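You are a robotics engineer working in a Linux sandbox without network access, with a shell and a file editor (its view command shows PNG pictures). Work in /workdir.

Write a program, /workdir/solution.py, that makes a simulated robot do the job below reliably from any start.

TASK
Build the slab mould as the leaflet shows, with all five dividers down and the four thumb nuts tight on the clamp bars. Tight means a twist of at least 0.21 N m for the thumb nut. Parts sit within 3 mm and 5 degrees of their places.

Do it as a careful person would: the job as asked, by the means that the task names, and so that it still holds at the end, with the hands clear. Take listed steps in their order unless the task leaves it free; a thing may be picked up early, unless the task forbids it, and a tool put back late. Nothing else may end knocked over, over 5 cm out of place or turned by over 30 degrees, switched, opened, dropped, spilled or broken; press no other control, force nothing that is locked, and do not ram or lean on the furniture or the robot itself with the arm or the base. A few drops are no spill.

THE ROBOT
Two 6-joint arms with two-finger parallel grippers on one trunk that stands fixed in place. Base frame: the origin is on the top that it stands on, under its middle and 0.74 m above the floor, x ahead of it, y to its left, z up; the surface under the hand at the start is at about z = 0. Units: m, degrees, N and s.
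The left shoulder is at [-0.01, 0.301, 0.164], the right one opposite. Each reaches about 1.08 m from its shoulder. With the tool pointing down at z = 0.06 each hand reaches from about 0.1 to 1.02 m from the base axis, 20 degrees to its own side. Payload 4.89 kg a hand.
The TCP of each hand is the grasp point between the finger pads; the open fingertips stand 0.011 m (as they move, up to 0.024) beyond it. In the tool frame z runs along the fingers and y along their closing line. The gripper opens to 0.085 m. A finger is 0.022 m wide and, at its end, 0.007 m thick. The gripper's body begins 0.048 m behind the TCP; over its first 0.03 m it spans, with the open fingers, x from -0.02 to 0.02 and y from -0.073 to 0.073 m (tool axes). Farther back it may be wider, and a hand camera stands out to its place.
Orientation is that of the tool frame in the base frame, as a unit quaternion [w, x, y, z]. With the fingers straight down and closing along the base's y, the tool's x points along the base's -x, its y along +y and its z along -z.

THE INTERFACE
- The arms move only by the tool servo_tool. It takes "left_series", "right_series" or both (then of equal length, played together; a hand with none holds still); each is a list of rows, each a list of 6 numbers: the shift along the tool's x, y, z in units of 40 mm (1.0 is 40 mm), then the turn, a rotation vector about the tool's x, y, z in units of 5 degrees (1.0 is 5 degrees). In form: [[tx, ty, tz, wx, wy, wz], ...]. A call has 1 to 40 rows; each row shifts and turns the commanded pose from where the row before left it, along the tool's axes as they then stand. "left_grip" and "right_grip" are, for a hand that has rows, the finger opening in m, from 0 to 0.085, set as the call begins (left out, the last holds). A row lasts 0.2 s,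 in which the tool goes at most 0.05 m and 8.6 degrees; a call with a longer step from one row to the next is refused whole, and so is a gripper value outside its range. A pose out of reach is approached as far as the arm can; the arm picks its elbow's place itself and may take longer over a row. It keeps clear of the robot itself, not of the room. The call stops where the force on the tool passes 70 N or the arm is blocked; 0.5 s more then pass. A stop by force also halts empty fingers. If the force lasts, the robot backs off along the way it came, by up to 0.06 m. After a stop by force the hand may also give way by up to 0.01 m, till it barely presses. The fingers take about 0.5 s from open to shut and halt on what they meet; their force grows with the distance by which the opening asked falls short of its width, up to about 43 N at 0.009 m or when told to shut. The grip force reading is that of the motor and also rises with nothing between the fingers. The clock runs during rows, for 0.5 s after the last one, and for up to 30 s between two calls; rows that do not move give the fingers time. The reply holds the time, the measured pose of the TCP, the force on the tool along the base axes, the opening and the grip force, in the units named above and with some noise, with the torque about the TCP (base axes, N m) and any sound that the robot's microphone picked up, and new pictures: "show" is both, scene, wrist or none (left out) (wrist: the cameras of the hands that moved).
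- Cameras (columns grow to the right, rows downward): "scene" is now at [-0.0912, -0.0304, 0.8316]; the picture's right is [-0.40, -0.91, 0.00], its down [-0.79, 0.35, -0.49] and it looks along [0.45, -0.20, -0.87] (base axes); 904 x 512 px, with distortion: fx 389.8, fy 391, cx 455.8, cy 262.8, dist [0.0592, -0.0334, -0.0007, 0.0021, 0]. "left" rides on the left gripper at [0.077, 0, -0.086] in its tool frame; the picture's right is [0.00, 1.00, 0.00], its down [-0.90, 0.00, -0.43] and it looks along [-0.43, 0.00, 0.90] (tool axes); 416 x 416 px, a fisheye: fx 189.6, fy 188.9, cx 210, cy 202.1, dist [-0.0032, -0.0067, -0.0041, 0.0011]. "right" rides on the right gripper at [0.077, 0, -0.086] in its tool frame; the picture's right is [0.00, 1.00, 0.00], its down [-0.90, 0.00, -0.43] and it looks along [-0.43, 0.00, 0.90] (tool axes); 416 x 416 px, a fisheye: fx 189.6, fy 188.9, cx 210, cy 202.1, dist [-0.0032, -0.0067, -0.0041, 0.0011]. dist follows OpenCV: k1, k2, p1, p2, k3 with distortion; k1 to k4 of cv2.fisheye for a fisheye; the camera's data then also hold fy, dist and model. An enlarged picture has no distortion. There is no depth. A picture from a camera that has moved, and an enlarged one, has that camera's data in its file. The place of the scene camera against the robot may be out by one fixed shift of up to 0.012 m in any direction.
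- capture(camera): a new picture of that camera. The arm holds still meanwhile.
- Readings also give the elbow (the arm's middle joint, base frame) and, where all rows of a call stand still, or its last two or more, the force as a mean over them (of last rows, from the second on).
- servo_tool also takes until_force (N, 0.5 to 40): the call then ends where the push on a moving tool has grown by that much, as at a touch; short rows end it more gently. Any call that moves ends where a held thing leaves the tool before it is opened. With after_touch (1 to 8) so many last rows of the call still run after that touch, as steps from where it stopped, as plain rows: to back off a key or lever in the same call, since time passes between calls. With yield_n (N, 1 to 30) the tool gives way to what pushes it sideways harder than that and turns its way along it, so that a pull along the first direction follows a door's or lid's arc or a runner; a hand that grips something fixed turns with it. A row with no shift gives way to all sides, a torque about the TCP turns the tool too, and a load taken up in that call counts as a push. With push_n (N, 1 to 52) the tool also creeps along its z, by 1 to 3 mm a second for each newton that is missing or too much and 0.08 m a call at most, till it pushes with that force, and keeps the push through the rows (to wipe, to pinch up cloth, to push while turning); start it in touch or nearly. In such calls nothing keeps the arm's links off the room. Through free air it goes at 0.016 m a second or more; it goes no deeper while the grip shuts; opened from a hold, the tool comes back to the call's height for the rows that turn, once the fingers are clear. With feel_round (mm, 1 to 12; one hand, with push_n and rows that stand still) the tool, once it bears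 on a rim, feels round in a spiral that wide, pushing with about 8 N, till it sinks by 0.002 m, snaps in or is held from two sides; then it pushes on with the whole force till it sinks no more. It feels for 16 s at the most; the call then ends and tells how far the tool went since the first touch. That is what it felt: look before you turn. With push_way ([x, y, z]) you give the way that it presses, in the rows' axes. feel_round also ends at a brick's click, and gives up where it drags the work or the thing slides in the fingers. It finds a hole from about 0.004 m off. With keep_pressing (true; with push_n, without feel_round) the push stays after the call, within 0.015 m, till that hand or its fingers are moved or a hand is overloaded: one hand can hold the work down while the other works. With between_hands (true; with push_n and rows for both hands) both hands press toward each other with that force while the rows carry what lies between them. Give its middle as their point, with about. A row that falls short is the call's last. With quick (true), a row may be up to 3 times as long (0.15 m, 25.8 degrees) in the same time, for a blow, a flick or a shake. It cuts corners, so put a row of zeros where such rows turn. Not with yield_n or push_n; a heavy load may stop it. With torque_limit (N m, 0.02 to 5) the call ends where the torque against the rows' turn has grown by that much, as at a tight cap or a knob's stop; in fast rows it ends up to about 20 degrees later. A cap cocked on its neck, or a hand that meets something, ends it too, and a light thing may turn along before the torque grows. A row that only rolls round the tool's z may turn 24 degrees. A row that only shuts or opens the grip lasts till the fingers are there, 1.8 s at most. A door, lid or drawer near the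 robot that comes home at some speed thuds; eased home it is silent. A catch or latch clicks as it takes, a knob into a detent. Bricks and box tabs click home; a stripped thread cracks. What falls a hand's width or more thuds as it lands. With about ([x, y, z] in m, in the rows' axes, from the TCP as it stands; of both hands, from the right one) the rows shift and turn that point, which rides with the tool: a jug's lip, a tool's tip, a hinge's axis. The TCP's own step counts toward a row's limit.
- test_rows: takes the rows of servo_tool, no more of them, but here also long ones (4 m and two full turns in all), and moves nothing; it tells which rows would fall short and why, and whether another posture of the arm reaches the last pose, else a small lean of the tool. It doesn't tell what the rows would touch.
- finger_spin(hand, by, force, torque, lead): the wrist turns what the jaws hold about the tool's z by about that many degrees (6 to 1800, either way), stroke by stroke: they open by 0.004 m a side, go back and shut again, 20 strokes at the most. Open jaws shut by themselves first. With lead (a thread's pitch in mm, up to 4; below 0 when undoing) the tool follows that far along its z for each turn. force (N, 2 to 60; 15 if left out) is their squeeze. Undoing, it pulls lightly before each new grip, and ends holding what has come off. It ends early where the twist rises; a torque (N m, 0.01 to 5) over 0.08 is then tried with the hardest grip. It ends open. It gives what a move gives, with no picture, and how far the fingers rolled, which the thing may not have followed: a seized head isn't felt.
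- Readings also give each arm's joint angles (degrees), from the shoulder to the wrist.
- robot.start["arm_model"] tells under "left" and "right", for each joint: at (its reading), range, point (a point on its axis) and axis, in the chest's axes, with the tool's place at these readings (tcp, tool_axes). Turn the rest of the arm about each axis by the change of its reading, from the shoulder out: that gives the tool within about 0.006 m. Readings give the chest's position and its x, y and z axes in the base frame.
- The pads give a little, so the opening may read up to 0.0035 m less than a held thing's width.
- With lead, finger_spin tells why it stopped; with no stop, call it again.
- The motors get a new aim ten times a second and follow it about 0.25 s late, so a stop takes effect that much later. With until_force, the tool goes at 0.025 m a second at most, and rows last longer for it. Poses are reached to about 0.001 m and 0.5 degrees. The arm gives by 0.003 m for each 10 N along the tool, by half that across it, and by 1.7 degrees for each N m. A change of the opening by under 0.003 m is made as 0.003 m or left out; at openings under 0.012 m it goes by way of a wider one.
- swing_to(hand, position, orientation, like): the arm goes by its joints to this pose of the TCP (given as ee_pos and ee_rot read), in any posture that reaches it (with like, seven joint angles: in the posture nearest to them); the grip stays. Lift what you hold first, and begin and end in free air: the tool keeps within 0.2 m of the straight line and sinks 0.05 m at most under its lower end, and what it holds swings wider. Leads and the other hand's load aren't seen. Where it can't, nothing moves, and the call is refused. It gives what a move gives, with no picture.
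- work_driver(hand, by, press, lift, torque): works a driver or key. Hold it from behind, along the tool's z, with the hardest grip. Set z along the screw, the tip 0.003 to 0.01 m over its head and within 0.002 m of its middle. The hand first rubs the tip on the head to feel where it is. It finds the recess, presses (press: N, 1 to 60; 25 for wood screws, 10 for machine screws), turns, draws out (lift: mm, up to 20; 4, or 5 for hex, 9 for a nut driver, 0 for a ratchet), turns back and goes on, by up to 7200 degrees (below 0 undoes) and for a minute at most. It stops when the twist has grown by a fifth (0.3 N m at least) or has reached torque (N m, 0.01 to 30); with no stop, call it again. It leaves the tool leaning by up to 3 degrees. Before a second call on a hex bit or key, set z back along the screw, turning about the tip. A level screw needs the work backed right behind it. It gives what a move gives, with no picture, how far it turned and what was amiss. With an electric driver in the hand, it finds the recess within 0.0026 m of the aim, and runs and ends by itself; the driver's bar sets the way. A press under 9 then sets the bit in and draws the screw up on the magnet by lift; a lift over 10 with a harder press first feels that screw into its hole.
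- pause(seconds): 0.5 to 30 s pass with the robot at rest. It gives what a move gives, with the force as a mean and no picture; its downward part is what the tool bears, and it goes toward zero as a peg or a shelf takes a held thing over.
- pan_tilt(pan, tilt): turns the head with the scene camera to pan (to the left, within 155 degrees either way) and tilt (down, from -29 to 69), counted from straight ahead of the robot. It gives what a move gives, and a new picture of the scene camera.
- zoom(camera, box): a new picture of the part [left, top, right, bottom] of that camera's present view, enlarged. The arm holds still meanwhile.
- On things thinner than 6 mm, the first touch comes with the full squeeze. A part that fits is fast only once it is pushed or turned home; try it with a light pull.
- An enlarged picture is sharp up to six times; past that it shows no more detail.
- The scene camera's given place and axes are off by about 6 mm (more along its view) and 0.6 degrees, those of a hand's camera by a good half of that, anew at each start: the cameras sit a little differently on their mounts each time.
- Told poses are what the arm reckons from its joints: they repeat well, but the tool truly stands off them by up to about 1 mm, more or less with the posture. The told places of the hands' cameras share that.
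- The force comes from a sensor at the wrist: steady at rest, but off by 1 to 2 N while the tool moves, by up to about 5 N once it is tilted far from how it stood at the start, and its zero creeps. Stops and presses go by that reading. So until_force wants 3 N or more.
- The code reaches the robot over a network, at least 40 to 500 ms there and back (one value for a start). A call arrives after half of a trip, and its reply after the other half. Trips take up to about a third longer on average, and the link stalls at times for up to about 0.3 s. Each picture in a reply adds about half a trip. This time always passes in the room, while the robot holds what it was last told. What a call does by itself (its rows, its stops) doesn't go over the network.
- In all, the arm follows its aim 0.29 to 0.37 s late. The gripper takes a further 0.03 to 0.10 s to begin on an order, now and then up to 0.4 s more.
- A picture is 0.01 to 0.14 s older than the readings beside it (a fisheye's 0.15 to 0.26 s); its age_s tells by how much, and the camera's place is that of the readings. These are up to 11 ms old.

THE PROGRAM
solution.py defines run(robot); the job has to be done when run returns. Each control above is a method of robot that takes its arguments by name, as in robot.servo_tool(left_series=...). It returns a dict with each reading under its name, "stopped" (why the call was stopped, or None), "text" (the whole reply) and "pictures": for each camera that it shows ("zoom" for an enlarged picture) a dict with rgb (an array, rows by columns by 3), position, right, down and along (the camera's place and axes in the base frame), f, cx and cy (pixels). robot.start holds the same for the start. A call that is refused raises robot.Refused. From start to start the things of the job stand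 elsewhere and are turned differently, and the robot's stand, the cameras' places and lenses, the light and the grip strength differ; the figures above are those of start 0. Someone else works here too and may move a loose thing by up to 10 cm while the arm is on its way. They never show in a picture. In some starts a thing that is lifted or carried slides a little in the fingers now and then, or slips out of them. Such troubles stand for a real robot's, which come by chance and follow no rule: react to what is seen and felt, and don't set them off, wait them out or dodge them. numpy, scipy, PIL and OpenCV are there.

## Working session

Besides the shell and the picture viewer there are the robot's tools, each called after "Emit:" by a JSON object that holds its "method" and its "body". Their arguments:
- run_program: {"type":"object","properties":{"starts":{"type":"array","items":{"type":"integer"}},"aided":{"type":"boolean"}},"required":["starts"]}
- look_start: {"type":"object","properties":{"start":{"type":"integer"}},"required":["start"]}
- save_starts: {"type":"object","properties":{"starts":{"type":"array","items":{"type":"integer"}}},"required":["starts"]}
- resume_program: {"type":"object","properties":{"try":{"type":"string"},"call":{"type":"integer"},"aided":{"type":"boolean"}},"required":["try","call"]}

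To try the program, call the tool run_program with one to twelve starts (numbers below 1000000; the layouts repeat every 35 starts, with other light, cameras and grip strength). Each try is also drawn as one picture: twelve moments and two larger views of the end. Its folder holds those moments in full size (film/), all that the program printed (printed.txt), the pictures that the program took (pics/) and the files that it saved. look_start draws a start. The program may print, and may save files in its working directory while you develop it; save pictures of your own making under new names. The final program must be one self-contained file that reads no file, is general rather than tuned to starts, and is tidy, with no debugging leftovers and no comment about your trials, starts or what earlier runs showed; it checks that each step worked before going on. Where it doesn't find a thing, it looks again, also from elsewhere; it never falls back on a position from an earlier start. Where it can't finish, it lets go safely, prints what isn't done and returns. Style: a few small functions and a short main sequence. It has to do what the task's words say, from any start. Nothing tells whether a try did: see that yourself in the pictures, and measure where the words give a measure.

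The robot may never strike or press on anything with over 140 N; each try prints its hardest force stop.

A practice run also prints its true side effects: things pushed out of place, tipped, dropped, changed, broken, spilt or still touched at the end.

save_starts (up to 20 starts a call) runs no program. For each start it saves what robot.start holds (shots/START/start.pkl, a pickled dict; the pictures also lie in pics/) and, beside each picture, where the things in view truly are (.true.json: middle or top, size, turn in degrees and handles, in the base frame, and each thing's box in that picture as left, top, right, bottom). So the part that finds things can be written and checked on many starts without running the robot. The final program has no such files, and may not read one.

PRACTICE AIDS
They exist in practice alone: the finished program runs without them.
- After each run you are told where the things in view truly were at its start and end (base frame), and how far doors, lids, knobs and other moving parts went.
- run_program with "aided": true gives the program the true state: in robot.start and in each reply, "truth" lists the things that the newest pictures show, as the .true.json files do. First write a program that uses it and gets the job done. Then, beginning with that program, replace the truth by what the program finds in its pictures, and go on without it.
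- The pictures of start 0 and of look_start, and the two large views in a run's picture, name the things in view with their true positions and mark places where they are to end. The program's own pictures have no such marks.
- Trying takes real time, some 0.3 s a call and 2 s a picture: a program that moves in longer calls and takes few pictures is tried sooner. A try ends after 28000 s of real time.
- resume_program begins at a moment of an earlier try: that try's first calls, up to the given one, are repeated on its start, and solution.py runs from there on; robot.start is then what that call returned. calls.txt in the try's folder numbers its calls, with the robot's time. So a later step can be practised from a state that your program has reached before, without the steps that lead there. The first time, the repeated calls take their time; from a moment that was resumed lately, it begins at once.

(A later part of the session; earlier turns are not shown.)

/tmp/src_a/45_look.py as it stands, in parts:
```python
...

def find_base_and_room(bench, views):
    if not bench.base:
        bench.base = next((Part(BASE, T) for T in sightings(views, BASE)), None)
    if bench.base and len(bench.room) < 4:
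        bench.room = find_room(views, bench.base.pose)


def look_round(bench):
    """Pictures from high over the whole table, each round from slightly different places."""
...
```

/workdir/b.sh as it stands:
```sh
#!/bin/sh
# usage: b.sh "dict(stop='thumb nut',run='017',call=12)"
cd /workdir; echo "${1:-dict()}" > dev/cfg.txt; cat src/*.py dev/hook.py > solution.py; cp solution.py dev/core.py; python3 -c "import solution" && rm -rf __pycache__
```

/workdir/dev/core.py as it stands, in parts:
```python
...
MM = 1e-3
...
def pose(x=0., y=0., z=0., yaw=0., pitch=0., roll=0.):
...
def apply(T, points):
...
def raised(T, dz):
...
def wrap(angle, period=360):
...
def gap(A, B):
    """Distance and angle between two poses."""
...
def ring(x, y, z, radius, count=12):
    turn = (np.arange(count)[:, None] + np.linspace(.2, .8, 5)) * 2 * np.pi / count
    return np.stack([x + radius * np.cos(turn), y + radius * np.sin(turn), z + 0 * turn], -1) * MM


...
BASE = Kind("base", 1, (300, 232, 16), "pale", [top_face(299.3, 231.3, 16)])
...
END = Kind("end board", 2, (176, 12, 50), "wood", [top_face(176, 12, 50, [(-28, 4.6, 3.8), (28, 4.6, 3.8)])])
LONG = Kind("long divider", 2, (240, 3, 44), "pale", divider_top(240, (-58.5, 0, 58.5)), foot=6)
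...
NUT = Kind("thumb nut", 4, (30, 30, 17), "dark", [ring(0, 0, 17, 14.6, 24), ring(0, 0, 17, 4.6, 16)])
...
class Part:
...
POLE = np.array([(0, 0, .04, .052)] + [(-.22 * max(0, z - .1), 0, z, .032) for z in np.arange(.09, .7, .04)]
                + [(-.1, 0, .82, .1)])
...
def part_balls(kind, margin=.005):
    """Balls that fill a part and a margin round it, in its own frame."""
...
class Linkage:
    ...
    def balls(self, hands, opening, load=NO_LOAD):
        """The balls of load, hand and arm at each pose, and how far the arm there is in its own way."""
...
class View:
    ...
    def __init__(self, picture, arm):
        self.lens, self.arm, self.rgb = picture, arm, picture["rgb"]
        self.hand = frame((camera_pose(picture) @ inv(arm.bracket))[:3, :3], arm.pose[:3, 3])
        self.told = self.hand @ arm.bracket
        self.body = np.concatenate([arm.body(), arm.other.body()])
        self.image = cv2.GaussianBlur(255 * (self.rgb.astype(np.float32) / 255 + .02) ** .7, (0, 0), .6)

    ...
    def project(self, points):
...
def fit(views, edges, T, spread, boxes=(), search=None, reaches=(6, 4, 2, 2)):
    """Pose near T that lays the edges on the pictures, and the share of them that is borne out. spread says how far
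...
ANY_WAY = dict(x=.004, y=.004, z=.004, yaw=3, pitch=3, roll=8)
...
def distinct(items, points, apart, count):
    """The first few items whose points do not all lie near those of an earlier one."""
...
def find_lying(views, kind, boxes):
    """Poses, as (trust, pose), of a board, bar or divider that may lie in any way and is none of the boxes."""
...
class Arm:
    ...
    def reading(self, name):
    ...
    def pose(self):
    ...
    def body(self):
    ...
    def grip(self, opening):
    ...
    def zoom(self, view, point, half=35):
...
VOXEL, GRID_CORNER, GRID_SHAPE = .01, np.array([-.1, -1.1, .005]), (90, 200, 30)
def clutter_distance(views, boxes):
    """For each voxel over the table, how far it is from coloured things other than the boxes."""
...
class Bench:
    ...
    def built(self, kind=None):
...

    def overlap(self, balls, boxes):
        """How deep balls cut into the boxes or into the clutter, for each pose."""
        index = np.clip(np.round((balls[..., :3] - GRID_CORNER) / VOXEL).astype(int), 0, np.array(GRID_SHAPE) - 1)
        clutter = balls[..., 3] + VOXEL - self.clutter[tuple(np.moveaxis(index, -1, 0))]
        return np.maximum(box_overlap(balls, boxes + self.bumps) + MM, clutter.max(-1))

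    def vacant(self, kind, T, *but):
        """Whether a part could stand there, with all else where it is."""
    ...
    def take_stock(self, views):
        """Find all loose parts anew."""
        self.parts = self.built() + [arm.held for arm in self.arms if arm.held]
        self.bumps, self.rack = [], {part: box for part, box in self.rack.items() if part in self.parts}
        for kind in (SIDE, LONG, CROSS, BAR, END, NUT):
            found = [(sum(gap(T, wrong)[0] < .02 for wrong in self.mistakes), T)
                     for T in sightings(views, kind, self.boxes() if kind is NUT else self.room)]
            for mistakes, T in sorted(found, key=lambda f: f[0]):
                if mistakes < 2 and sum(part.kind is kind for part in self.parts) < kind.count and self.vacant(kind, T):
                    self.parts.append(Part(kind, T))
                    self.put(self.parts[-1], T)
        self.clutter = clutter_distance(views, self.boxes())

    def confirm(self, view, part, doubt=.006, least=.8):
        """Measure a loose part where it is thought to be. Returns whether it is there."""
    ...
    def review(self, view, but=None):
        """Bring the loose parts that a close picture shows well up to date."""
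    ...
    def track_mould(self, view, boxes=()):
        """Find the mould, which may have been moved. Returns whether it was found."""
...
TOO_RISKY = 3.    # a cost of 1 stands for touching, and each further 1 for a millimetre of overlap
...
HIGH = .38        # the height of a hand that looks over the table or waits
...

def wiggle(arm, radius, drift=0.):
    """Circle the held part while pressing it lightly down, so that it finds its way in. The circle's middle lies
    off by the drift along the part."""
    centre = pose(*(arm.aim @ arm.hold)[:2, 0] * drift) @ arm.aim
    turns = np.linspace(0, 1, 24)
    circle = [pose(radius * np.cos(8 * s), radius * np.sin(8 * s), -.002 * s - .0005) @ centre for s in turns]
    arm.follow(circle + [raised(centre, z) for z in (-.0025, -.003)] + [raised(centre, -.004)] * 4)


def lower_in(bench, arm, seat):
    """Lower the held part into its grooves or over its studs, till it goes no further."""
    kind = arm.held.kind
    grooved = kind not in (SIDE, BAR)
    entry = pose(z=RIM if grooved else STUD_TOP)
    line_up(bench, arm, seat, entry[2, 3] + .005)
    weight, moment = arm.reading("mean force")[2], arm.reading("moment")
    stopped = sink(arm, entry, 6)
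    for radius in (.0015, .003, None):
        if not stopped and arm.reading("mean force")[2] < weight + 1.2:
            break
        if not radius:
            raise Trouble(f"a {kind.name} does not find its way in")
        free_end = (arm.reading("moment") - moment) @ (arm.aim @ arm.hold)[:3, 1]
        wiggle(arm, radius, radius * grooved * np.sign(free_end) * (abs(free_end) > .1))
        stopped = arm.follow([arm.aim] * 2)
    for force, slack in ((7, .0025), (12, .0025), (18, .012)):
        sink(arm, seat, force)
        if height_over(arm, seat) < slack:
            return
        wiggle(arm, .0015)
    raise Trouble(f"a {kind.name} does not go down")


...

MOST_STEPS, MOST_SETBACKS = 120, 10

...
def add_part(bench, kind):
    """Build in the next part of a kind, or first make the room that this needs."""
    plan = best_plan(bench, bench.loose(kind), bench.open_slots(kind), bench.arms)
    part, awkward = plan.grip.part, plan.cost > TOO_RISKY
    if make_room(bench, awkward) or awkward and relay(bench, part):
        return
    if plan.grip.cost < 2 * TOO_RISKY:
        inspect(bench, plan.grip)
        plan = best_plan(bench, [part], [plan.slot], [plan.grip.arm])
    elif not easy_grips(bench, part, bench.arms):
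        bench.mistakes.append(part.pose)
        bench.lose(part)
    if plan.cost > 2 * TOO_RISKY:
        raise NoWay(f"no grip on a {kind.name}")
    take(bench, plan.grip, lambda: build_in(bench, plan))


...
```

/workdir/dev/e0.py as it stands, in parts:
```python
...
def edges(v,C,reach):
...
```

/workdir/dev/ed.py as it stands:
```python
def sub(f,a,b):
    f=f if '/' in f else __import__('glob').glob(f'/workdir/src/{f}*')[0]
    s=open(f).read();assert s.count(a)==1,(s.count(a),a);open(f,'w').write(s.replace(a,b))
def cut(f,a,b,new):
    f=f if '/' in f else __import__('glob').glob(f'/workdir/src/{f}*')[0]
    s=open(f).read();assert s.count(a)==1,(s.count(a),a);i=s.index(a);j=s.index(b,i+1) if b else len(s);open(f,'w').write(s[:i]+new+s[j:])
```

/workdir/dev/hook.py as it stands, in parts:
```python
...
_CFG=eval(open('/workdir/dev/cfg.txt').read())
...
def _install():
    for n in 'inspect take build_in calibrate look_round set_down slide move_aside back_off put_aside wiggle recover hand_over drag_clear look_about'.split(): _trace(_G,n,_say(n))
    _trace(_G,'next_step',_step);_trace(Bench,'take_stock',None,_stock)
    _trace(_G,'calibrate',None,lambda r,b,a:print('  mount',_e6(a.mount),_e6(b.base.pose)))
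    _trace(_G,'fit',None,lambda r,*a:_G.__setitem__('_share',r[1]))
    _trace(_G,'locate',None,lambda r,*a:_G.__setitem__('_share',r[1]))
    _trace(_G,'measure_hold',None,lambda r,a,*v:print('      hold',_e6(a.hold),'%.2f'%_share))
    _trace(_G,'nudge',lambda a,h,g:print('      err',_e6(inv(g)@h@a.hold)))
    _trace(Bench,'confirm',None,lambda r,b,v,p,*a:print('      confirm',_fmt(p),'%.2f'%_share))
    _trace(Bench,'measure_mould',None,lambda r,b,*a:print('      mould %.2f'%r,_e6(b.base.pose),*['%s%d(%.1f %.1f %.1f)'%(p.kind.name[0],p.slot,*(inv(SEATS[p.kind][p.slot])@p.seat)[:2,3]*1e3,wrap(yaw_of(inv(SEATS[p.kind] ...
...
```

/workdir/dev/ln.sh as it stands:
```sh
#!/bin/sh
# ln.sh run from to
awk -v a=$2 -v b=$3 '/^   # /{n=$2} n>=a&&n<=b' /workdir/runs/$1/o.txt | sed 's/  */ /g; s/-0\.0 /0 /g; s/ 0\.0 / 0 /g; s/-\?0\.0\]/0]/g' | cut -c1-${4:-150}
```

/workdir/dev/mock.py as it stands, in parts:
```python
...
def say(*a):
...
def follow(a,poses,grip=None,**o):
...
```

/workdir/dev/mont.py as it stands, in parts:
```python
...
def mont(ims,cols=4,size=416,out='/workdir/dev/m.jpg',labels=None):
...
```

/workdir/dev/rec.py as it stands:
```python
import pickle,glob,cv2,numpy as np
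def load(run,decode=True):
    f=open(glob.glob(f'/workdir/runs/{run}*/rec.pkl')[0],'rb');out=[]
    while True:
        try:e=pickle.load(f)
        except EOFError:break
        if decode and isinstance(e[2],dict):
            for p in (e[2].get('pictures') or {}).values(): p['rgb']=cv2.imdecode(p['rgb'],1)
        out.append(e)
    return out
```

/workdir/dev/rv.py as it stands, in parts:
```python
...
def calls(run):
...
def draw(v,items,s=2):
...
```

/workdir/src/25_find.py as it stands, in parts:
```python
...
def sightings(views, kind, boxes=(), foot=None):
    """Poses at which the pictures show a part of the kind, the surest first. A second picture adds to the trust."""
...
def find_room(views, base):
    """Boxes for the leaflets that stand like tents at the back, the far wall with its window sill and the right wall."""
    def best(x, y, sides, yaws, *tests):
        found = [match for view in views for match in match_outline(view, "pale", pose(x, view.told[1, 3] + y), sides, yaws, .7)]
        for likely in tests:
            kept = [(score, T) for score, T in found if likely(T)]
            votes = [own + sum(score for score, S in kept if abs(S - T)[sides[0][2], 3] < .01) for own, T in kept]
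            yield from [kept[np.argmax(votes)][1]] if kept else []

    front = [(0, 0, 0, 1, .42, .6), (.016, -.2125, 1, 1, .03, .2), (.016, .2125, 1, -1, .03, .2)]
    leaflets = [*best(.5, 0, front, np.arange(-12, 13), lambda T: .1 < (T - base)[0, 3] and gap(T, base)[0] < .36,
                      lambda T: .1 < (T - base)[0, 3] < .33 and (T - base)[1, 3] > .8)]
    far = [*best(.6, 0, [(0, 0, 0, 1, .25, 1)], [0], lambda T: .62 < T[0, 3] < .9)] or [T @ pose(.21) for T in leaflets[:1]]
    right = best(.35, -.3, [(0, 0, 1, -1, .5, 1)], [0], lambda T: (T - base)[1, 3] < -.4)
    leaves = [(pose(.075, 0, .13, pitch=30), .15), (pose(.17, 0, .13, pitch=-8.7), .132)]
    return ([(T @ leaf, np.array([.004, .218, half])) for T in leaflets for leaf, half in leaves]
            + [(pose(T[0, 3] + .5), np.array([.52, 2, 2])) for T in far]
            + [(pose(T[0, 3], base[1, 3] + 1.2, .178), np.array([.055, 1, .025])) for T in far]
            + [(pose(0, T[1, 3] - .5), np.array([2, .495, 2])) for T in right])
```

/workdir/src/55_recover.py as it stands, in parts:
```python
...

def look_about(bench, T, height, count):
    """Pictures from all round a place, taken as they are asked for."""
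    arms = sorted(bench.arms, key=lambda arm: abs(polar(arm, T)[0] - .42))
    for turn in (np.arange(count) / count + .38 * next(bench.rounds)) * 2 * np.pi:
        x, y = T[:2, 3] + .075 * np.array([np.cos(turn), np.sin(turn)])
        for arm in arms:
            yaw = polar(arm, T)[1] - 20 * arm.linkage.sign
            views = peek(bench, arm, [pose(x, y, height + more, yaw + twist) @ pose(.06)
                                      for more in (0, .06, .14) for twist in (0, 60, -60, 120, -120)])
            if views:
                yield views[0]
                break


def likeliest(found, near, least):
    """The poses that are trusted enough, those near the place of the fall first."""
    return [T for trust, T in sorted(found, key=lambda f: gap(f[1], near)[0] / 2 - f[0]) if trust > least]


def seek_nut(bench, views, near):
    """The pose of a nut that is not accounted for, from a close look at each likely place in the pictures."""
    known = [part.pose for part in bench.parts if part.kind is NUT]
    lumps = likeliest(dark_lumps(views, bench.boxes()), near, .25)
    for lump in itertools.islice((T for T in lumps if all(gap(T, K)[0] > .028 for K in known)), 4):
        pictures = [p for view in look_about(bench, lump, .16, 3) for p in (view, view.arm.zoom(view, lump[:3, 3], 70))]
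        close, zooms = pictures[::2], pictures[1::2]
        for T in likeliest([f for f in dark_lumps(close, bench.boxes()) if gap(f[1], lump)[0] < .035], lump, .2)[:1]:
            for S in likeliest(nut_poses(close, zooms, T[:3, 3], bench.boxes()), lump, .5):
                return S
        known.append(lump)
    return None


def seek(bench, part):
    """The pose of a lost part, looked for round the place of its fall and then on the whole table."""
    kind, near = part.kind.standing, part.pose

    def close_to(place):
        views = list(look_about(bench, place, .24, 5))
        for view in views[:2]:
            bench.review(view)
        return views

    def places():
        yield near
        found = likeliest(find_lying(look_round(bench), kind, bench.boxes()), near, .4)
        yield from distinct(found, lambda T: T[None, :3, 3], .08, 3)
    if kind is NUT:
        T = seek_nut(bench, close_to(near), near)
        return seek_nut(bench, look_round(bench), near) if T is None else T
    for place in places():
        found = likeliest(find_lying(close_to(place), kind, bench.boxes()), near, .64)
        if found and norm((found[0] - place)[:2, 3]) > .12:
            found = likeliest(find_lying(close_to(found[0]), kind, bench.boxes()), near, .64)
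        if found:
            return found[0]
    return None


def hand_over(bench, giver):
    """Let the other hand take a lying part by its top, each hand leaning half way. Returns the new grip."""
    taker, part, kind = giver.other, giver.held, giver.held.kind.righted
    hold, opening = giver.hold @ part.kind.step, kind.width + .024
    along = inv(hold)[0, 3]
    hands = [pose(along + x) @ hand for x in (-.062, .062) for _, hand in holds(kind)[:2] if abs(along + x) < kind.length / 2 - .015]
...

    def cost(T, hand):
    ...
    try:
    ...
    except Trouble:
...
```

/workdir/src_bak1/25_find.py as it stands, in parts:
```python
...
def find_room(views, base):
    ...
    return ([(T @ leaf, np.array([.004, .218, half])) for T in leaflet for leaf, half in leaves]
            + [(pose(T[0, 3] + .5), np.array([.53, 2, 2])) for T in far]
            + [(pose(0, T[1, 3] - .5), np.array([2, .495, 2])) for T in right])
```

```bash
cd /workdir/dev; cat > e1.py <<'E'
from ed import *
sub('25','np.array([.52, 2, 2])','np.array([.53, 2, 2])')
sub('20','np.concatenate([arm.body(), arm.other.body()])','np.concatenate([arm.body(), arm.other.body(), POLE[:3]])')
sub('35','''        self.clutter = clutter_distance(views, self.boxes())
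''','''        clutter = clutter_distance(views, self.boxes())
        self.clutter = np.maximum(clutter, self.clutter) if self.ready else clutter    # what has fallen since is no clutter
''')
sub('35','''    def overlap(self, balls, boxes):
        """How deep balls cut into the boxes or into the clutter, for each pose."""
        index = np.clip(np.round((balls[..., :3] - GRID_CORNER) / VOXEL).astype(int), 0, np.array(GRID_SHAPE) - 1)
        clutter = balls[..., 3] + VOXEL - self.clutter[tuple(np.moveaxis(index, -1, 0))]
''','''    def from_clutter(self, points):
        index = np.clip(np.round((points - GRID_CORNER) / VOXEL).astype(int), 0, np.array(GRID_SHAPE) - 1)
        return self.clutter[tuple(np.moveaxis(index, -1, 0))]

    def overlap(self, balls, boxes):
        """How deep balls cut into the boxes or into the clutter, for each pose."""
        clutter = balls[..., 3] + VOXEL - self.from_clutter(balls[..., :3])
''')
cut('55','def seek(bench, part):','def hand_over','''def seek_board(bench, views, part):
    """Likely poses of a lost board, bar or divider, the best first. A divider may have dropped back into the rack."""
    kind, near = part.kind.standing, part.pose
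    boxes = [box for box in bench.boxes() if box is not bench.rack.get(part)]
    for T in sightings(views, kind, bench.room) if part in bench.rack else ():
        if (abs((inv(bench.rack[part][0]) @ T)[:2, 3]) < [.05, .012]).all() and bench.vacant(kind, T):
            T, share = fit(views, kind.edges, T, dict(ANY_WAY, roll=.1), boxes)
            if share > .8:
                return [T]
    return [T for T in likeliest(find_lying(views, kind, boxes), near, .64 if views[0].hand[2, 3] < HIGH - .01 else .4)
            if gap(T, near)[0] < .65 and np.median(bench.from_clutter(apply(T, part_balls(kind)[:, :3]))) > 1.5 * VOXEL]


def seek(bench, part):
    """The pose of a lost part, looked for round the place of its fall and then on the whole table."""
    def close_to(place):
        views = list(look_about(bench, place, .24, 5))
        for view in views[:2]:
            bench.review(view)
        return views

    def places():
        yield part.pose
        yield from distinct(seek_board(bench, look_round(bench), part, .4), lambda T: T[None, :3, 3], .08, 3)
    if part.kind.standing is NUT:
        T = seek_nut(bench, close_to(part.pose), part.pose)
        return seek_nut(bench, look_round(bench), part.pose) if T is None else T
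    for place in places():
        found = seek_board(bench, close_to(place), part)
        if found and norm((found[0] - place)[:2, 3]) > .12:
            found = seek_board(bench, close_to(found[0]), part)
        if found:
            return found[0]
    return None


''')
sub('55','def seek_board(bench, views, part):','def seek_board(bench, views, part, least=.64):')
sub('55','.64 if views[0].hand[2, 3] < HIGH - .01 else .4','least')
sub('55','bench.boxes()), lump, .5):','bench.boxes()), lump, .63):')
sub('60','MOST_STEPS, MOST_SETBACKS = 120, 10','MOST_STEPS, MOST_SETBACKS = 90, 10')
sub('50','''def wiggle(arm, radius, drift=0.):
    """Circle the held part while pressing it lightly down, so that it finds its way in. The circle's middle lies
    off by the drift along the part."""
    centre = pose(*(arm.aim @ arm.hold)[:2, 0] * drift) @ arm.aim
    turns = np.linspace(0, 1, 24)
    circle = [pose(radius * np.cos(8 * s), radius * np.sin(8 * s), -.002 * s - .0005) @ centre for s in turns]
    arm.follow(circle + [raised(centre, z) for z in (-.0025, -.003)] + [raised(centre, -.004)] * 4)
''','''def wiggle(arm, along, across, drift=0.):
    """Circle the held part while pressing it lightly down, so that it finds its way in. The loop's middle lies
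    off by the drift along the part."""
    part = arm.aim @ arm.hold @ pose(drift)
    loop = [pose(along * np.cos(8 * s), across * np.sin(8 * s), -.002 * s - .0005) for s in np.linspace(0, 1, 24)]
    arm.follow([part @ T @ inv(arm.hold) for T in loop + [pose(z=-z * MM) for z in (2.5, 3, 4, 4, 4, 4)]])


def tipping(arm):
    """The torque at the wrist's sensor that lifts the held part's -x end."""
    torque = arm.reading("moment") - np.cross(.125 * arm.aim[:3, 2], arm.reading("wrist_force"))
    return torque @ (arm.aim @ arm.hold)[:3, 1]
''')
sub('50','''weight, moment = arm.reading("mean force")[2], arm.reading("moment")''','''weight, balance = arm.reading("mean force")[2], tipping(arm)''')
sub('50','''        free_end = (arm.reading("moment") - moment) @ (arm.aim @ arm.hold)[:3, 1]
        wiggle(arm, radius, radius * grooved * np.sign(free_end) * (abs(free_end) > .1))
''','''        free_end = np.sign(tipping(arm) - balance) * (abs(tipping(arm) - balance) > .06)
        wiggle(arm, *(MM, radius + .5 * MM, 1.2 * MM * free_end) if grooved else (radius, radius))
''')
sub('50','        wiggle(arm, .0015)\n','        wiggle(arm, .0015, .0015)\n')
sub('/workdir/dev/hook.py','''            s.n+=1
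''','''            s.n+=1
            if s.n>_CFG.get('call',0)+_CFG.get('most',1100) or _os.path.exists('/workdir/dev/STOP'): print('GUARD');raise _Done
''')
sub('/workdir/dev/hook.py',"drag_clear look_about'","drag_clear survey'")
open('/workdir/src/45_look.py','a').write('''def survey(bench, kind):
    """Measure the built boards of a kind in enlarged pictures; they have play in their seats."""
    for view in look_about(bench, bench.base.pose, .21, 2, .02):
        if bench.track_mould(view):
            for part in bench.built(kind):
                T, share = fit([view.arm.zoom(view, apply(part.pose, (0, 0, kind.height)), 80)], kind.edges, part.pose,
                               dict(x=.002, y=.002, yaw=.5), bench.boxes(part), dict(x=.003, y=.002))
                if share > .7:
                    part.seat, part.pose = inv(bench.base.pose) @ T, T


''')
s=open('/workdir/src/55_recover.py').read();i=s.index('def look_about');j=s.index('def likeliest');f=s[i:j]
open('/workdir/src/55_recover.py','w').write(s[:i]+s[j:])
sub('45','def find_base_and_room',f.replace('height, count):','height, count, radius=.075):').replace('+ .075 *','+ radius *')+'def find_base_and_room')
sub('60','''    if plan.grip.cost < 2 * TOO_RISKY:
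        inspect''','''    if kind is LONG:    # a held long divider hides one of the boards that guide it
        survey(bench, END)
    if plan.grip.cost < 2 * TOO_RISKY:
        inspect''')
E
python3 e1.py; cat mall.sh; cat mock.py | head -150
```

```text
#!/bin/sh
cd /workdir/dev; export OMP_NUM_THREADS=1 OPENBLAS_NUM_THREADS=1
echo ${@:-$(seq 0 34)} | tr ' ' '\n' | xargs -P2 -n1 timeout 250 python3 mock.py > m0.txt 2>&1; grep -v "^ " m0.txt | sort -n | python3 -c "
import sys,re
for l in sys.stdin: print(re.sub(r'(BACK\([^)]*\) ?)\1+',r'\1* ',l.rstrip())[:260])"
import core,sys,pickle,time,traceback
from core import *
from core import _e6 as e6,_fmt
from layouts import truth
ROOMS=pickle.load(open('/workdir/dev/rooms.pkl','rb'))
V='-v' in sys.argv
LOG=[]
def say(*a):
    LOG.append(' '.join(map(str,a)))
    if V: print(*a)
class R:
    class Refused(Exception): pass
class FV:
    def __init__(s,a): s.hand=a.aim; s.arm=a
def setpose(a,T):
    x,y,z,w=Rotation.from_matrix((T@TOOL)[:3,:3]).as_quat();a.readings[a.side+'_ee_rot']=[w,x,y,z];a.readings[a.side+'_ee_pos']=T[:3,3].tolist();a.aim=T
ST={}
def follow(a,poses,grip=None,**o):
    if grip is not None: a.readings[a.side+'_gripper_width']=grip or ST['w']
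    b=ST['b'];ST['rows']+=len(poses)
    if 'true' in ST and ST['true']:
        balls=a.linkage.balls(poses,a.opening)[0][:,-19:]
        d=box_overlap(balls,ST['true']()).max()
        if d>0: say('TOUCH%s%.0f'%(a.side[0],d*1e3))
    setpose(a,poses[-1])
Arm.follow=follow
Arm.look=lambda a:FV(a)
def refresh(b,v,p): ST['w']=p.kind.width;return True
Bench.refresh=refresh
Bench.confirm=lambda b,v,p,*a:refresh(b,v,p)
Bench.track_mould=lambda b,*a:ST.__setitem__('w',.026) or True
Bench.sits=lambda *a:True
core.measure_hold=lambda a,v:setattr(a.held,'pose',v.hand@a.hold)
core.held_nut=lambda a,v:(v.hand@a.hold,1)
def lower(b,a,seat):
    line_up(b,a,seat,(RIM if a.held.kind in(END,LONG,CROSS) else STUD_TOP)+.005);a.move(b.base.pose@seat@inv(a.hold))
core.lower_in=core.start_nut=lower;core.spin_tight=lambda a:True;core.press_home=lambda *a:0.
def mock_cal(bench,arm):
    old=core.refine;core.refine=lambda *a:(np.zeros(9),np.ones(3))
    FV.camera=np.eye(4);FV.sees=lambda s,p,*a:np.ones(len(p),bool)
    try: CAL(bench,arm)
    finally: core.refine=old
CAL=core.calibrate;core.calibrate=mock_cal
def room_of(s,B):
    room=ROOMS[s];lf=[r for r in room if r[1][0]<.01];walls=[r for r in room if r[1][0]>.01]
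    leaves=[(pose(.075,0,.13,pitch=30),.15),(pose(.17,0,.13,pitch=-8.7),.132)]
    if not lf or s==7: lf=[(pose(.516,B[1,3])@l,np.array([.004,.218,h])) for l,h in leaves]
    if not any(h[0]<1 for _,h in walls): walls.append((pose(lf[0][0][0,3]+.645),np.array([.53,2,2])))
    if not any(h[1]<1 for _,h in walls): walls.append((pose(0,-1.49 if B[1,3]<-.4 else -1.335),np.array([2,.495,2])))
    return lf+walls
def one(s,jig=None):
    LOG.clear();r=R();r.start=pickle.load(open(f'/workdir/shots/{s}/start.pkl','rb'));T=truth(s)
    t=[t for t in T if 'base' in t['name']][0];B=pose(*t['centre'][:2],0,t['yaw']);room=room_of(s,B)
    parts=[Part(k,pose(*t['centre'][:2],k.foot,t['yaw'])) for k in ORDER for t in T if t['name']==k.name]
    base=Part(BASE,B)
    if jig: jig(base,parts,room)
    ST.clear();ST['rows']=0;ST['w']=.026
    ST['true']=lambda:[(base.pose@pose(x,y,STUD_TOP/2),np.array([.004,.004,STUD_TOP/2])) for x,y,_ in STUDS]+room
    init=Bench.__init__
    def make(b,robot): init(b,robot);ST['b']=b
    def stock(b,views):
        if not b.parts:
            b.parts=parts[:]
            for p in parts: b.put(p,p.pose)
    def fbr(b,v): b.base=base;b.room=room
    Bench.__init__=make;Bench.take_stock=stock;core.find_base_and_room=fbr;core.find_room=lambda *a:room
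    t0=time.process_time()
    try: core._run(r)
    except Trouble as e: say('FAILED',e)
    finally: Bench.__init__=init
    b=ST['b']
    print(s,'OK ' if len(b.built())==15 else 'BAD%d'%len(b.built()),'cpu%.0f rows%d'%(time.process_time()-t0,ST['rows']),*([] if V else LOG),flush=True)
    return b
G=core.__dict__
def short(plan): return '%s%s%.1f'%({'clamp bar':'b','thumb nut':'n'}.get(plan.grip.part.kind.name,plan.grip.part.kind.name[0]),plan.grip.arm.side[0].upper(),plan.cost)
core._trace(G,'build_in',lambda b,p:say(_fmt(p) if V else short(p)) if V or p.cost>1.6 else None)
core._trace(G,'slide',lambda b,g,T:say('SLIDE%s%.1f'%(g.arm.side[0],g.cost),np.round((T-b.base.pose)[:2,3]*1e3).astype(int).tolist(),round(wrap(yaw_of(T)-yaw_of(b.base.pose)))))
core._trace(G,'set_down',lambda b,g,T:say('SET%s%.1f'%(g.arm.side[0],g.cost),g.part.kind.name.split()[-1],*([_fmt(g),e6(T)] if V else [])))
core._trace(G,'back_off',lambda *a:say('BACK(%s)'%ST.get('last')))
core._trace(Trouble,'__init__',lambda s,*a:(ST.__setitem__('last',a[0]),V and print('  !',*a)))
core.print=lambda *a:a[0].startswith("Done") or say(*a)
NB=[0]
def _limit(*a):
    NB[0]+=1
    if NB[0]>1: NB[0]=0;raise Trouble("limit")
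core._trace(G,"back_off",None,_limit)
if __name__=='__main__':
    for s in [int(a) for a in sys.argv[1:] if a.isdigit()] or range(35): one(s)
```

```bash
cd /workdir/dev; cat > e1.py <<'E'
from ed import *
M='/workdir/dev/mock.py'
sub(M,'    return lf+walls\n','''    far=[T[0,3]-.5 for T,h in walls if h[0]<1][0];right=[T[1,3]+.5 for T,h in walls if h[1]<1][0]
    lf=lf+[(pose(far-.215,right+1.6)@l,np.array([.004,.218,h])) for l,h in leaves]
    return lf+walls+[(pose(far,B[1,3]+1.2,.178),np.array([.055,1,.025]))]
''')
sub(M,'    base=Part(BASE,B)\n','    base=Part(BASE,B)\n    if s==32: parts.append(Part(NUT,pose(.672,-.781)))\n')
sub(M,'def mock_cal','core.survey=lambda b,k:len(list(look_about(b,b.base.pose,.21,2,.02)))==2 or say("NOSURVEY")\ndef mock_cal')
E
python3 e1.py; cd ..; ./b.sh; time dev/mall.sh
```

```text
0 OK  cpu50 rows763 SLIDEl0.2 [0, 0] 15
1 OK  cpu45 rows842 SLIDEr0.2 [0, 60] -30 SETr0.9 nut
2 OK  cpu5 rows785
3 OK  cpu11 rows900 TOUCHr0 TOUCHr0 SETr5.2 bar
4 OK  cpu19 rows1082 SETr0.1 nut SLIDEr0.1 [45, 100] 0 SETr0.1 nut SLIDEr0.2 [0, 140] 15 SETr0.6 nut
5 OK  cpu27 rows917 SETr0.1 nut SLIDEl0.2 [60, 0] 0 SLIDEl0.2 [0, 120] 0 SETr0.8 nut nR2.6
6 OK  cpu30 rows910 SLIDEl0.2 [30, 20] 15 SETr0.6 nut SETl0.8 nut
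7 OK  cpu8 rows867 SLIDEl0.8 [15, 0] 0 SETr1.9 bar SETr0.8 nut
8 OK  cpu8 rows847 SETr0.1 nut SLIDEr0.3 [45, 0] 0 sL1.6
9 OK  cpu8 rows892 SLIDEl0.3 [-15, 100] 30 SETr3.6 bar
10 OK  cpu7 rows836 TOUCHr1 sL2.3 SLIDEr0.3 [15, 40] 0 nR2.6
11 OK  cpu6 rows798 bR2.0
12 OK  cpu8 rows933 SETl0.1 nut SLIDEr0.2 [30, 0] 0 SETr2.3 bar TOUCHr0
13 OK  cpu6 rows799 bR1.8
14 OK  cpu26 rows817 SLIDEr0.2 [15, 20] -15 SETr1.8 bar
15 OK  cpu15 rows963 SLIDEr0.1 [15, 20] 15 SETr1.7 bar
16 OK  cpu34 rows870 SLIDEr0.1 [0, 160] 0
17 OK  cpu19 rows851 bR1.9 SETr0.8 nut
18 OK  cpu6 rows795 TOUCHr1 TOUCHr0 SLIDEr0.3 [30, 0] 0 bR1.7
19 OK  cpu18 rows802 SETr0.6 nut
20 OK  cpu22 rows1080 SLIDEl0.2 [0, 20] 15 SETr0.2 board SLIDEr0.6 [-30, 100] 30 sL2.5 SLIDEl0.2 [0, 80] 15 lR1.9 bR1.7 SETr3.4 bar
21 OK  cpu24 rows817 TOUCHr0 TOUCHr1 TOUCHr0 TOUCHr1 SLIDEl0.2 [15, 20] 0 SETr0.9 nut
22 OK  cpu45 rows788 bR2.8 SETr0.7 nut
23 OK  cpu11 rows871 SLIDEl0.2 [30, 60] 0 SETr5.0 bar
24 OK  cpu12 rows831
25 OK  cpu6 rows807 SETr2.0 bar
26 OK  cpu43 rows1118 TOUCHr0 SETr0.4 nut SLIDEr0.7 [75, 20] 0 sL1.7 SETr0.1 nut SLIDEr0.3 [0, 280] 0 bR1.7
27 OK  cpu8 rows860 SLIDEr0.3 [-15, -20] 15 SETr1.8 bar
28 OK  cpu17 rows782 SETr1.7 bar
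29 OK  cpu10 rows857 bR2.4 SETr0.6 nut
30 OK  cpu11 rows918 SLIDEr0.2 [15, -20] 0 bR2.6
31 OK  cpu31 rows799 SLIDEr0.2 [15, 40] -30 SETr0.6 nut
32 OK  cpu52 rows953 TOUCHr1 TOUCHr1 TOUCHr1 SLIDEl0.3 [45, 40] 0 eL1.8 SLIDEr0.1 [0, 220] -15 SETr0.6 nut
33 OK  cpu7 rows874 bR1.6 SETr1.9 bar SETr0.7 nut
34 OK  cpu48 rows1001 TOUCHr1 SLIDEr0.2 [-30, 40] -30 sL2.0 SLIDEl0.2 [15, 40] 0 lR1.9 nR1.9
real	6m16.062s
user	11m39.940s
sys	0m17.519s
```

```bash
cd /workdir; ./b.sh "dict(run='034_start20',call=258,chaos=.45,stop='clamp bar',most=400)"
```

```text
(no output)
```

Emit:
{"method": "resume_program", "body": {"try": "034_start20", "call": 258, "aided": true}}

```text
start 20: the program ran to its end; ended at 837 s after 177 calls; force stops 0; side effects: none; picture: runs/035_start20/film.png
truly, at the start (base frame, m): slab mould base middle [0.251, -0.358, 0.046], turned -88.0 degrees; side board middle [0.17, -0.151, 0.025], turned 6.0 degrees; end board middle [0.236, -0.02, 0.025], turned 4.0 degrees; clamp bar middle [0.235, -0.74, 0.006], turned 0.0 degrees; side board middle [0.222, -0.077, 0.025], turned -179.0 degrees; end board middle [0.16, 0.051, 0.025], turned 160.0 degrees; clamp bar middle [0.329, -0.851, 0.006], turned 5.0 degrees; long divider middle [0.222, -0.557, 0.028], turned -5.0 degrees; long divider middle [0.219, -0.59, 0.028], turned -5.0 degrees; cross divider middle [0.216, -0.623, 0.028], turned -5.0 degrees; cross divider middle [0.213, -0.656, 0.028], turned -5.0 degrees; cross divider middle [0.21, -0.689, 0.028], turned -5.0 degrees; thumb nut middle [0.451, -0.063, 0.009], turned -58.0 degrees; thumb nut middle [0.516, -0.071, 0.009], turned -7.0 degrees; thumb nut middle [0.414, -0.682, 0.009], turned 143.0 degrees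; thumb nut middle [0.402, -0.746, 0.009], turned 164.0 degrees
truly, at the end (base frame, m): slab mould base middle [0.211, -0.178, 0.046], turned -31.0 degrees; side board middle [0.161, -0.262, 0.041], turned -31.0 degrees; end board middle [0.317, -0.241, 0.041], turned 59.0 degrees; clamp bar middle [0.235, -0.74, 0.006], turned 0.0 degrees; side board middle [0.26, -0.093, 0.041], turned 149.0 degrees; end board middle [0.105, -0.116, 0.041], turned -121.0 degrees; clamp bar middle [0.329, -0.851, 0.006], turned 5.0 degrees; long divider middle [0.225, -0.153, 0.038], turned -31.0 degrees; long divider middle [0.196, -0.202, 0.038], turned -31.0 degrees; cross divider middle [0.261, -0.209, 0.038], turned 59.0 degrees; cross divider middle [0.211, -0.178, 0.038], turned 59.0 degrees; cross divider middle [0.16, -0.147, 0.038], turned 59.0 degrees; thumb nut middle [0.451, -0.063, 0.009], turned -58.0 degrees; thumb nut middle [0.516, -0.071, 0.009], turned -7.0 degrees; leaflet middle [0.522, -0.339, 0.133], turned -90.0 degrees; corner post middle [0.3, 0.14, 0.069], turned -90.0 degrees
```

```bash
cd /workdir; python3 dev/sm.py 035 | cut -c1-900
```

```text
## 035_start20
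  lo@258 lo@293 cr@329 cr@357 
  CHAOS@365 !367 chaos: left the tool; cr@369 [recover@369] t0 cr@379 cr@405 [wiggle@422] [wiggle@424] 
 cl@435 END t 837.0 cpu 32
```

```bash
cd /workdir/dev; ./ln.sh 035_start20 258 330 200| grep "mould\|survey\|err"; ./ln.sh 035_start20 414 435 200 | grep -v confirm; cat > t1.py <<'E'
from rv import *
run='035_start20'
C=calls(run)
for n in (260,282,295,330,417,420,422,423,425,427):
    r=C[n][2]
    T=r.get('truth') or [];T=T['things'] if isinstance(T,dict) else T
    b=[t for t in T if 'base' in t['name']]
    if not b: continue
    B=pose(*b[0]['centre'][:2],0,b[0]['yaw'])
    print(n,*['%s%s y%d t%d'%(t['name'][0],np.round(apply(inv(B),t['centre'])*1e3,1),wrap(t['yaw']-b[0]['yaw'],90),t['tilt']) for t in T if t['name'] in('end board','long divider','cross divider','side board') and norm(apply(inv(B),t['centre'])[:2])<.2])
ims=[]
for n in range(259,302):
    if C[n][0]=='zoom' and C[n][1]['box'][2]-C[n][1]['box'][0]>100:
        b,a,v=view(run,n)
        p=min(b.built(END),key=lambda p:norm(v.project(p.pose[:3,3])-v.rgb.shape[0]/2))
        T,s=fit([v],END.edges,p.pose,dict(x=.002,y=.002,yaw=.5),b.boxes(p),dict(x=.003,y=.002))
        print(n,v.rgb.shape,e6(inv(b.base.pose)@T),'%.2f'%s)
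        ims.append(draw(v,[(apply(T,END.edges[:,2]),(255,0,0))],1))
mont(ims[:4],2,600)
E
python3 t1.py
```

```text
 mould 0.95 [209.9 -178.7 0 | -30.8 0 0] s1(0.8 -0.8 -0.3) e0(0.4 0.7 0.4) s0(0.2 -0.9 -0.4) e1(0.4 1.3 0.4)
 mould 0.97 [209.9 -178.8 0 | -30.9 0 0] s1(0.8 -0.9 -0.3) e0(0.1 0.3 0.3) s0(0.2 -1.0 -0.4) e1(-1.9 1.2 0.4)
 mould 0.95 [210.3 -178.9 0 | -30.9 0 0] s1(0.9 -1.0 -0.3) e0(0.2 0.2 0.4) s0(0.2 -1.0 -0.5) e1(-1.6 1.0 0.4)
 err [-0.1 -38.4 36.5 | 0.3 0 0]
 err [0.5 -0.5 0.7 | -0.1 0 0.2]
 mould 0.93 [209.9 -179.5 0 | -31.0 0 0] s1(1.3 -1.5 -0.2) l1(0 -0.6 -0.2) e0(0.5 0.4 0.5) s0(0.3 -0.9 -0.4) e1(-1.4 1.3 0.3)
> survey end board
 mould 0.97 [209.9 -179.2 0 | -31.0 0 0] s1(1.2 -1.5 -0.2) l1(0 -0.8 -0.3) e0(0.7 0.2 0.5) s0(0.2 -0.5 -0.3) e1(-1.4 1.3 0.4)
 mould 0.97 [209.9 -179.2 0 | -31.0 0 0] s1(1.3 -1.6 -0.2) l1(0 -0.8 -0.3) e0(0.7 0.1 0.4) s0(0.2 -0.6 -0.2) e1(-1.3 1.4 0.4)
 mould 0.94 [210.4 -179.3 0 | -31.0 0 0] s1(1.5 -1.6 -0.1) l1(0 -0.8 -0.2) e0(0.7 -0.1 0.4) s0(0.2 -0.6 -0.3) e1(-1.0 1.3 0.4)
 err [0.6 41.1 34.9 | 0 0.1 -0.3]
 err [0.9 -0.5 0.5 | 0 0 0.3]
 err [-0.1 0.1 0 | 0 0.1 -0.3]
 mould 0.96 [210.1 -179.7 0 | -31.1 0 0] s1(1.7 -1.8 0.0) l0(0 -0.5 -0.0) l1(0 -0.6 -0.2) e0(0.8 0 0.4) s0(0.3 -0.4 -0.2) e1(-1.2 1.5 0.3)
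 # 414 t800 R 16 [260.7 -209.6 172.8 | 59.0 -0.2 0] F 0.5 0.5 0.7 M -0.11 0.05 0 w2.9 
 # 415 t801 R 1 [227.3 -188.7 155.4 | 59.0 -0.2 0] F 1.1 0.3 -0.2 M -0.03 0.12 0 w2.9 
 # 416 t802 R 1 LOOK [227.3 -188.8 155.3 | 59.0 -0.1 -0.1] F 0.96 0.24 -0.17 M -0.02 0.13 -0.01 w2.9 
 # 417 zoom {'5.53 times; it has an f, cx and cy of its own': ''}
 # 418 zoom {'3.90 times; it has an f, cx and cy of its own': ''}
 hold [-0.3 0.3 -47.4 | 0 0 0] 1.00
 mould 0.98 [210.3 -179.2 0 | -31.0 0 0] s1(0.8 -1.1 -0.3) l0(0 -0.7 -0.1) l1(0 0.1 -0.1) e0(1.1 0.1 0.2) s0(0.1 -0.5 -0.2) e1(-1.4 1.4 0.3)
 err [0.5 39.1 36.9 | -0.4 -0.2 0.1]
 # 419 t804 R 2 [260.1 -209.5 118.8 | 59.5 -0.3 0] F 0.9 0.4 0.4 M -0.07 0.13 -0.01 w2.9 
 # 420 t805 R 1 LOOK [260.0 -209.5 118.8 | 59.5 -0.3 0] F 0.7 0.42 0.45 M -0.08 0.1 -0.02 w2.9 
 err [-0.5 0.3 0.4 | 0.1 -0.2 0.1]
 # 421 t806 R 1 until_force=6 [259.5 -210.3 110.0 | 59.5 -0.3 0] F -1.5 -2.6 3.4 M 0.01 -0.02 0.01 w2.9 
 # 422 t807 R 1 LOOK [259.6 -210.2 110.2 | 59.5 -0.1 -0.1] F -1.59 -2.79 2.74 M -0.09 0.02 0.01 w2.9 
> wiggle right 0.001 0.002 0.001
 # 423 t814 R 30 [259.2 -210.2 105.7 | 59.5 0.3 0] F -5.63 -10.44 4.56 M -0.11 0.05 0 w2.9 
 # 424 t816 R 2 [259.2 -210.1 105.7 | 59.5 0.3 0] F -5.56 -10.24 4.42 M -0.11 0.07 0 w2.9 
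> wiggle right 0.001 0.004 0.001
 # 425 t822 R 30 [261.4 -207.2 101.0 | 59.5 -0.2 0] F 0.23 0.13 0.07 M -0.01 0 -0.02 w2.9 
 # 426 t824 R 2 [261.4 -207.2 101.0 | 59.5 -0.2 0] F 0.23 0.14 0.07 M -0.02 0.03 -0.01 w2.9 
 # 427 t827 R 1 until_force=7 [261.7 -207.8 62.5 | 59.5 0.1 0.1] F 0 0.9 0.9 M -0.09 -0.09 -0.01 w2.9 STOP touch 
 # 428 t828 R 1 LOOK [261.7 -207.8 62.6 | 59.5 0.1 0.1] F -0.16 0.91 0.38 M -0.1 -0.07 0 w2.9 
 # 429 t829 R 1 grip=0.017 [261.7 -207.8 62.6 | 59.5 0.1 0.1] F -0.23 0.88 0.35 M -0.14 -0.09 0.01 w16.7 
 # 430 t830 R 1 [260.9 -207.2 98.1 | 59.5 0 -0.2] F 1.2 0.5 -0.9 M -0.07 0.15 0 w16.7 
 # 431 t832 R 3 grip=0.0 [258.2 -206.0 97.7 | 59.5 0 -0.2] F 0.87 0.82 -0.73 M -0.13 0.11 -0.01 w0.0 
 # 432 t833 R 1 until_force=8 [258.9 -205.9 83.9 | 59.5 0 -0.2] F 0.6 0.1 2.6 M -0.06 0.1 0 w0.0 STOP touch 
 # 433 t834 R 1 [258.8 -205.9 84.0 | 59.5 -0.1 -0.1] F 0.86 0.59 2.49 M -0.07 0.1 0 w0.0 
excess 0.3
 # 434 t836 R 3 grip=0.06 [258.6 -206.0 148.9 | 59.5 -0.1 -0.1] F 0.8 0.2 -0.5 M -0.05 0.08 -0.01 w60.1 
 # 435 t837 R 1 LOOK [258.7 -206.0 148.9 | 59.5 0.1 -0.1] F 0.82 0.16 -0.61 M -0.06 0.09 -0.02 w60.1 
 mould 0.97 [211.1 -178.1 0 | -30.7 0 0] s1(0.6 -0.4 -0.1) l0(0 -0.7 -0.0) l1(0 0 -0.1) e0(1.3 0.3 0.0) s0(-0.8 -0.2 0.0) e1(-1.1 1.1 0.1)
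===== clamp bar call 435 t 837.0 cpu 32
END t 837.0 cpu 32
260 s[  0.4 -97.8  41. ] y0 t0 e[122.6  -2.2  41. ] y1 t0 s[-0.9 98.6 41. ] y0 t0 e[-122.4   -0.1   41. ] y1 t0
282 s[  0.4 -97.8  41. ] y0 t0 e[122.6  -2.2  41. ] y1 t0 s[-0.9 98.6 41. ] y0 t0 e[-122.4   -0.1   41. ] y1 t0 l[ 0.2 26.9 94. ] y0 t0
295 s[  0.4 -97.8  41. ] y0 t0 e[122.6  -2.2  41. ] y0 t0 s[-0.9 98.6 41. ] y0 t0 e[-121.9   -0.9   41. ] y1 t0 l[ 0.2 26.9 38. ] y0 t0
330 s[  0.4 -97.8  41. ] y0 t0 e[122.6  -2.2  41. ] y0 t0 s[-0.9 98.6 41. ] y0 t0 e[-122.8   -1.4   41. ] y0 t0 l[ 0.2 26.9 38. ] y0 t0 l[  0.  -29.2  38. ] y0 t0
417 s[  0.4 -97.8  41. ] y0 t0 e[123.   -0.8  41. ] y0 t0 s[-0.4 97.8 41. ] y0 t0 e[-121.9   -0.9   41. ] y0 t0 l[ 0.5 28.3 38. ] y0 t0 l[  0.9 -28.6  38. ] y0 t0 c[ 19.7   0.2 130. ] y0 t0 c[ 0.  0. 38.] y0 t0 c[-58.8   0.8  38. ] y0 t0
420 s[  0.4 -97.8  41. ] y0 t0 e[123.   -0.8  41. ] y0 t0 s[-0.4 97.8 41. ] y0 t0 e[-121.9   -0.9   41. ] y0 t0 l[ 0.5 28.3 38. ] y0 t0 l[  0.9 -28.6  38. ] y0 t0 c[58.8 -0.8 93. ] y0 t0 c[ 0.  0. 38.] y0 t0 c[-58.8   0.8  38. ] y0 t0
422 s[  0.4 -97.8  41. ] y0 t0 e[123.   -0.8  41. ] y0 t0 s[-0.4 97.8 41. ] y0 t0 e[-121.9   -0.9   41. ] y0 t0 l[ 0.5 28.3 38. ] y0 t0 l[  0.9 -28.6  38. ] y0 t0 c[58.5 -2.2 85. ] y1 t0 c[ 0.  0. 38.] y0 t0 c[-58.8   0.8  38. ] y0 t0
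423 s[  0.4 -97.8  41. ] y0 t0 e[123.   -0.8  41. ] y0 t0 s[ 0.5 98.3 41. ] y0 t0 e[-122.4   -0.1   41. ] y0 t0 l[ 0.5 28.3 38. ] y0 t0 l[  0.9 -28.6  38. ] y0 t0 c[58.5 -2.2 81. ] y0 t3 c[ 0.9  0.5 38. ] y1 t0 c[-58.8   0.8  38. ] y0 t0
425 s[ -1.  -97.4  41. ] y0 t0 e[122.4   0.1  41. ] y0 t0 s[-1.8 98.1 41. ] y0 t0 e[-122.8   -1.4   41. ] y0 t0 l[ 0.5 28.3 38. ] y0 t0 l[ -0.5 -28.3  38. ] y0 t0 c[58.3  0.  76. ] y0 t4 c[ 0. -0. 38.] y0 t0 c[-59.7   0.3  38. ] y0 t0
427 s[ -0.1 -96.9  41. ] y0 t0 e[123.3   0.6  41. ] y0 t0 s[-1.8 98.1 41. ] y0 t0 e[-122.8   -1.4   41. ] y0 t0 l[-0.9 28.6 38. ] y0 t0 l[ -0.5 -28.3  38. ] y0 t0 c[58.8 -0.8 38. ] y0 t0 c[ 0. -0. 38.] y0 t0 c[-59.7   0.3  38. ] y0 t0
262 (416, 416, 3) [-122.9 0.2 16.0 | -89.6 0.0 0.0] 1.00
263 (416, 416, 3) [122.1 -1.5 16.0 | 90.4 0.0 0.0] 1.00
266 (416, 416, 3) [-123.2 -0.1 16.0 | -89.6 0.0 0.0] 1.00
267 (416, 416, 3) [122.0 -1.6 16.0 | 90.4 0.0 0.0] 1.00
296 (416, 416, 3) [-123.2 -0.7 16.0 | -89.5 0.0 0.0] 1.00
297 (416, 416, 3) [121.9 -0.8 16.0 | 90.4 0.0 0.0] 1.00
300 (416, 416, 3) [-123.2 -0.8 16.0 | -89.5 0.0 0.0] 1.00
301 (416, 416, 3) [121.7 -1.0 16.0 | 90.4 0.0 0.0] 1.00
```

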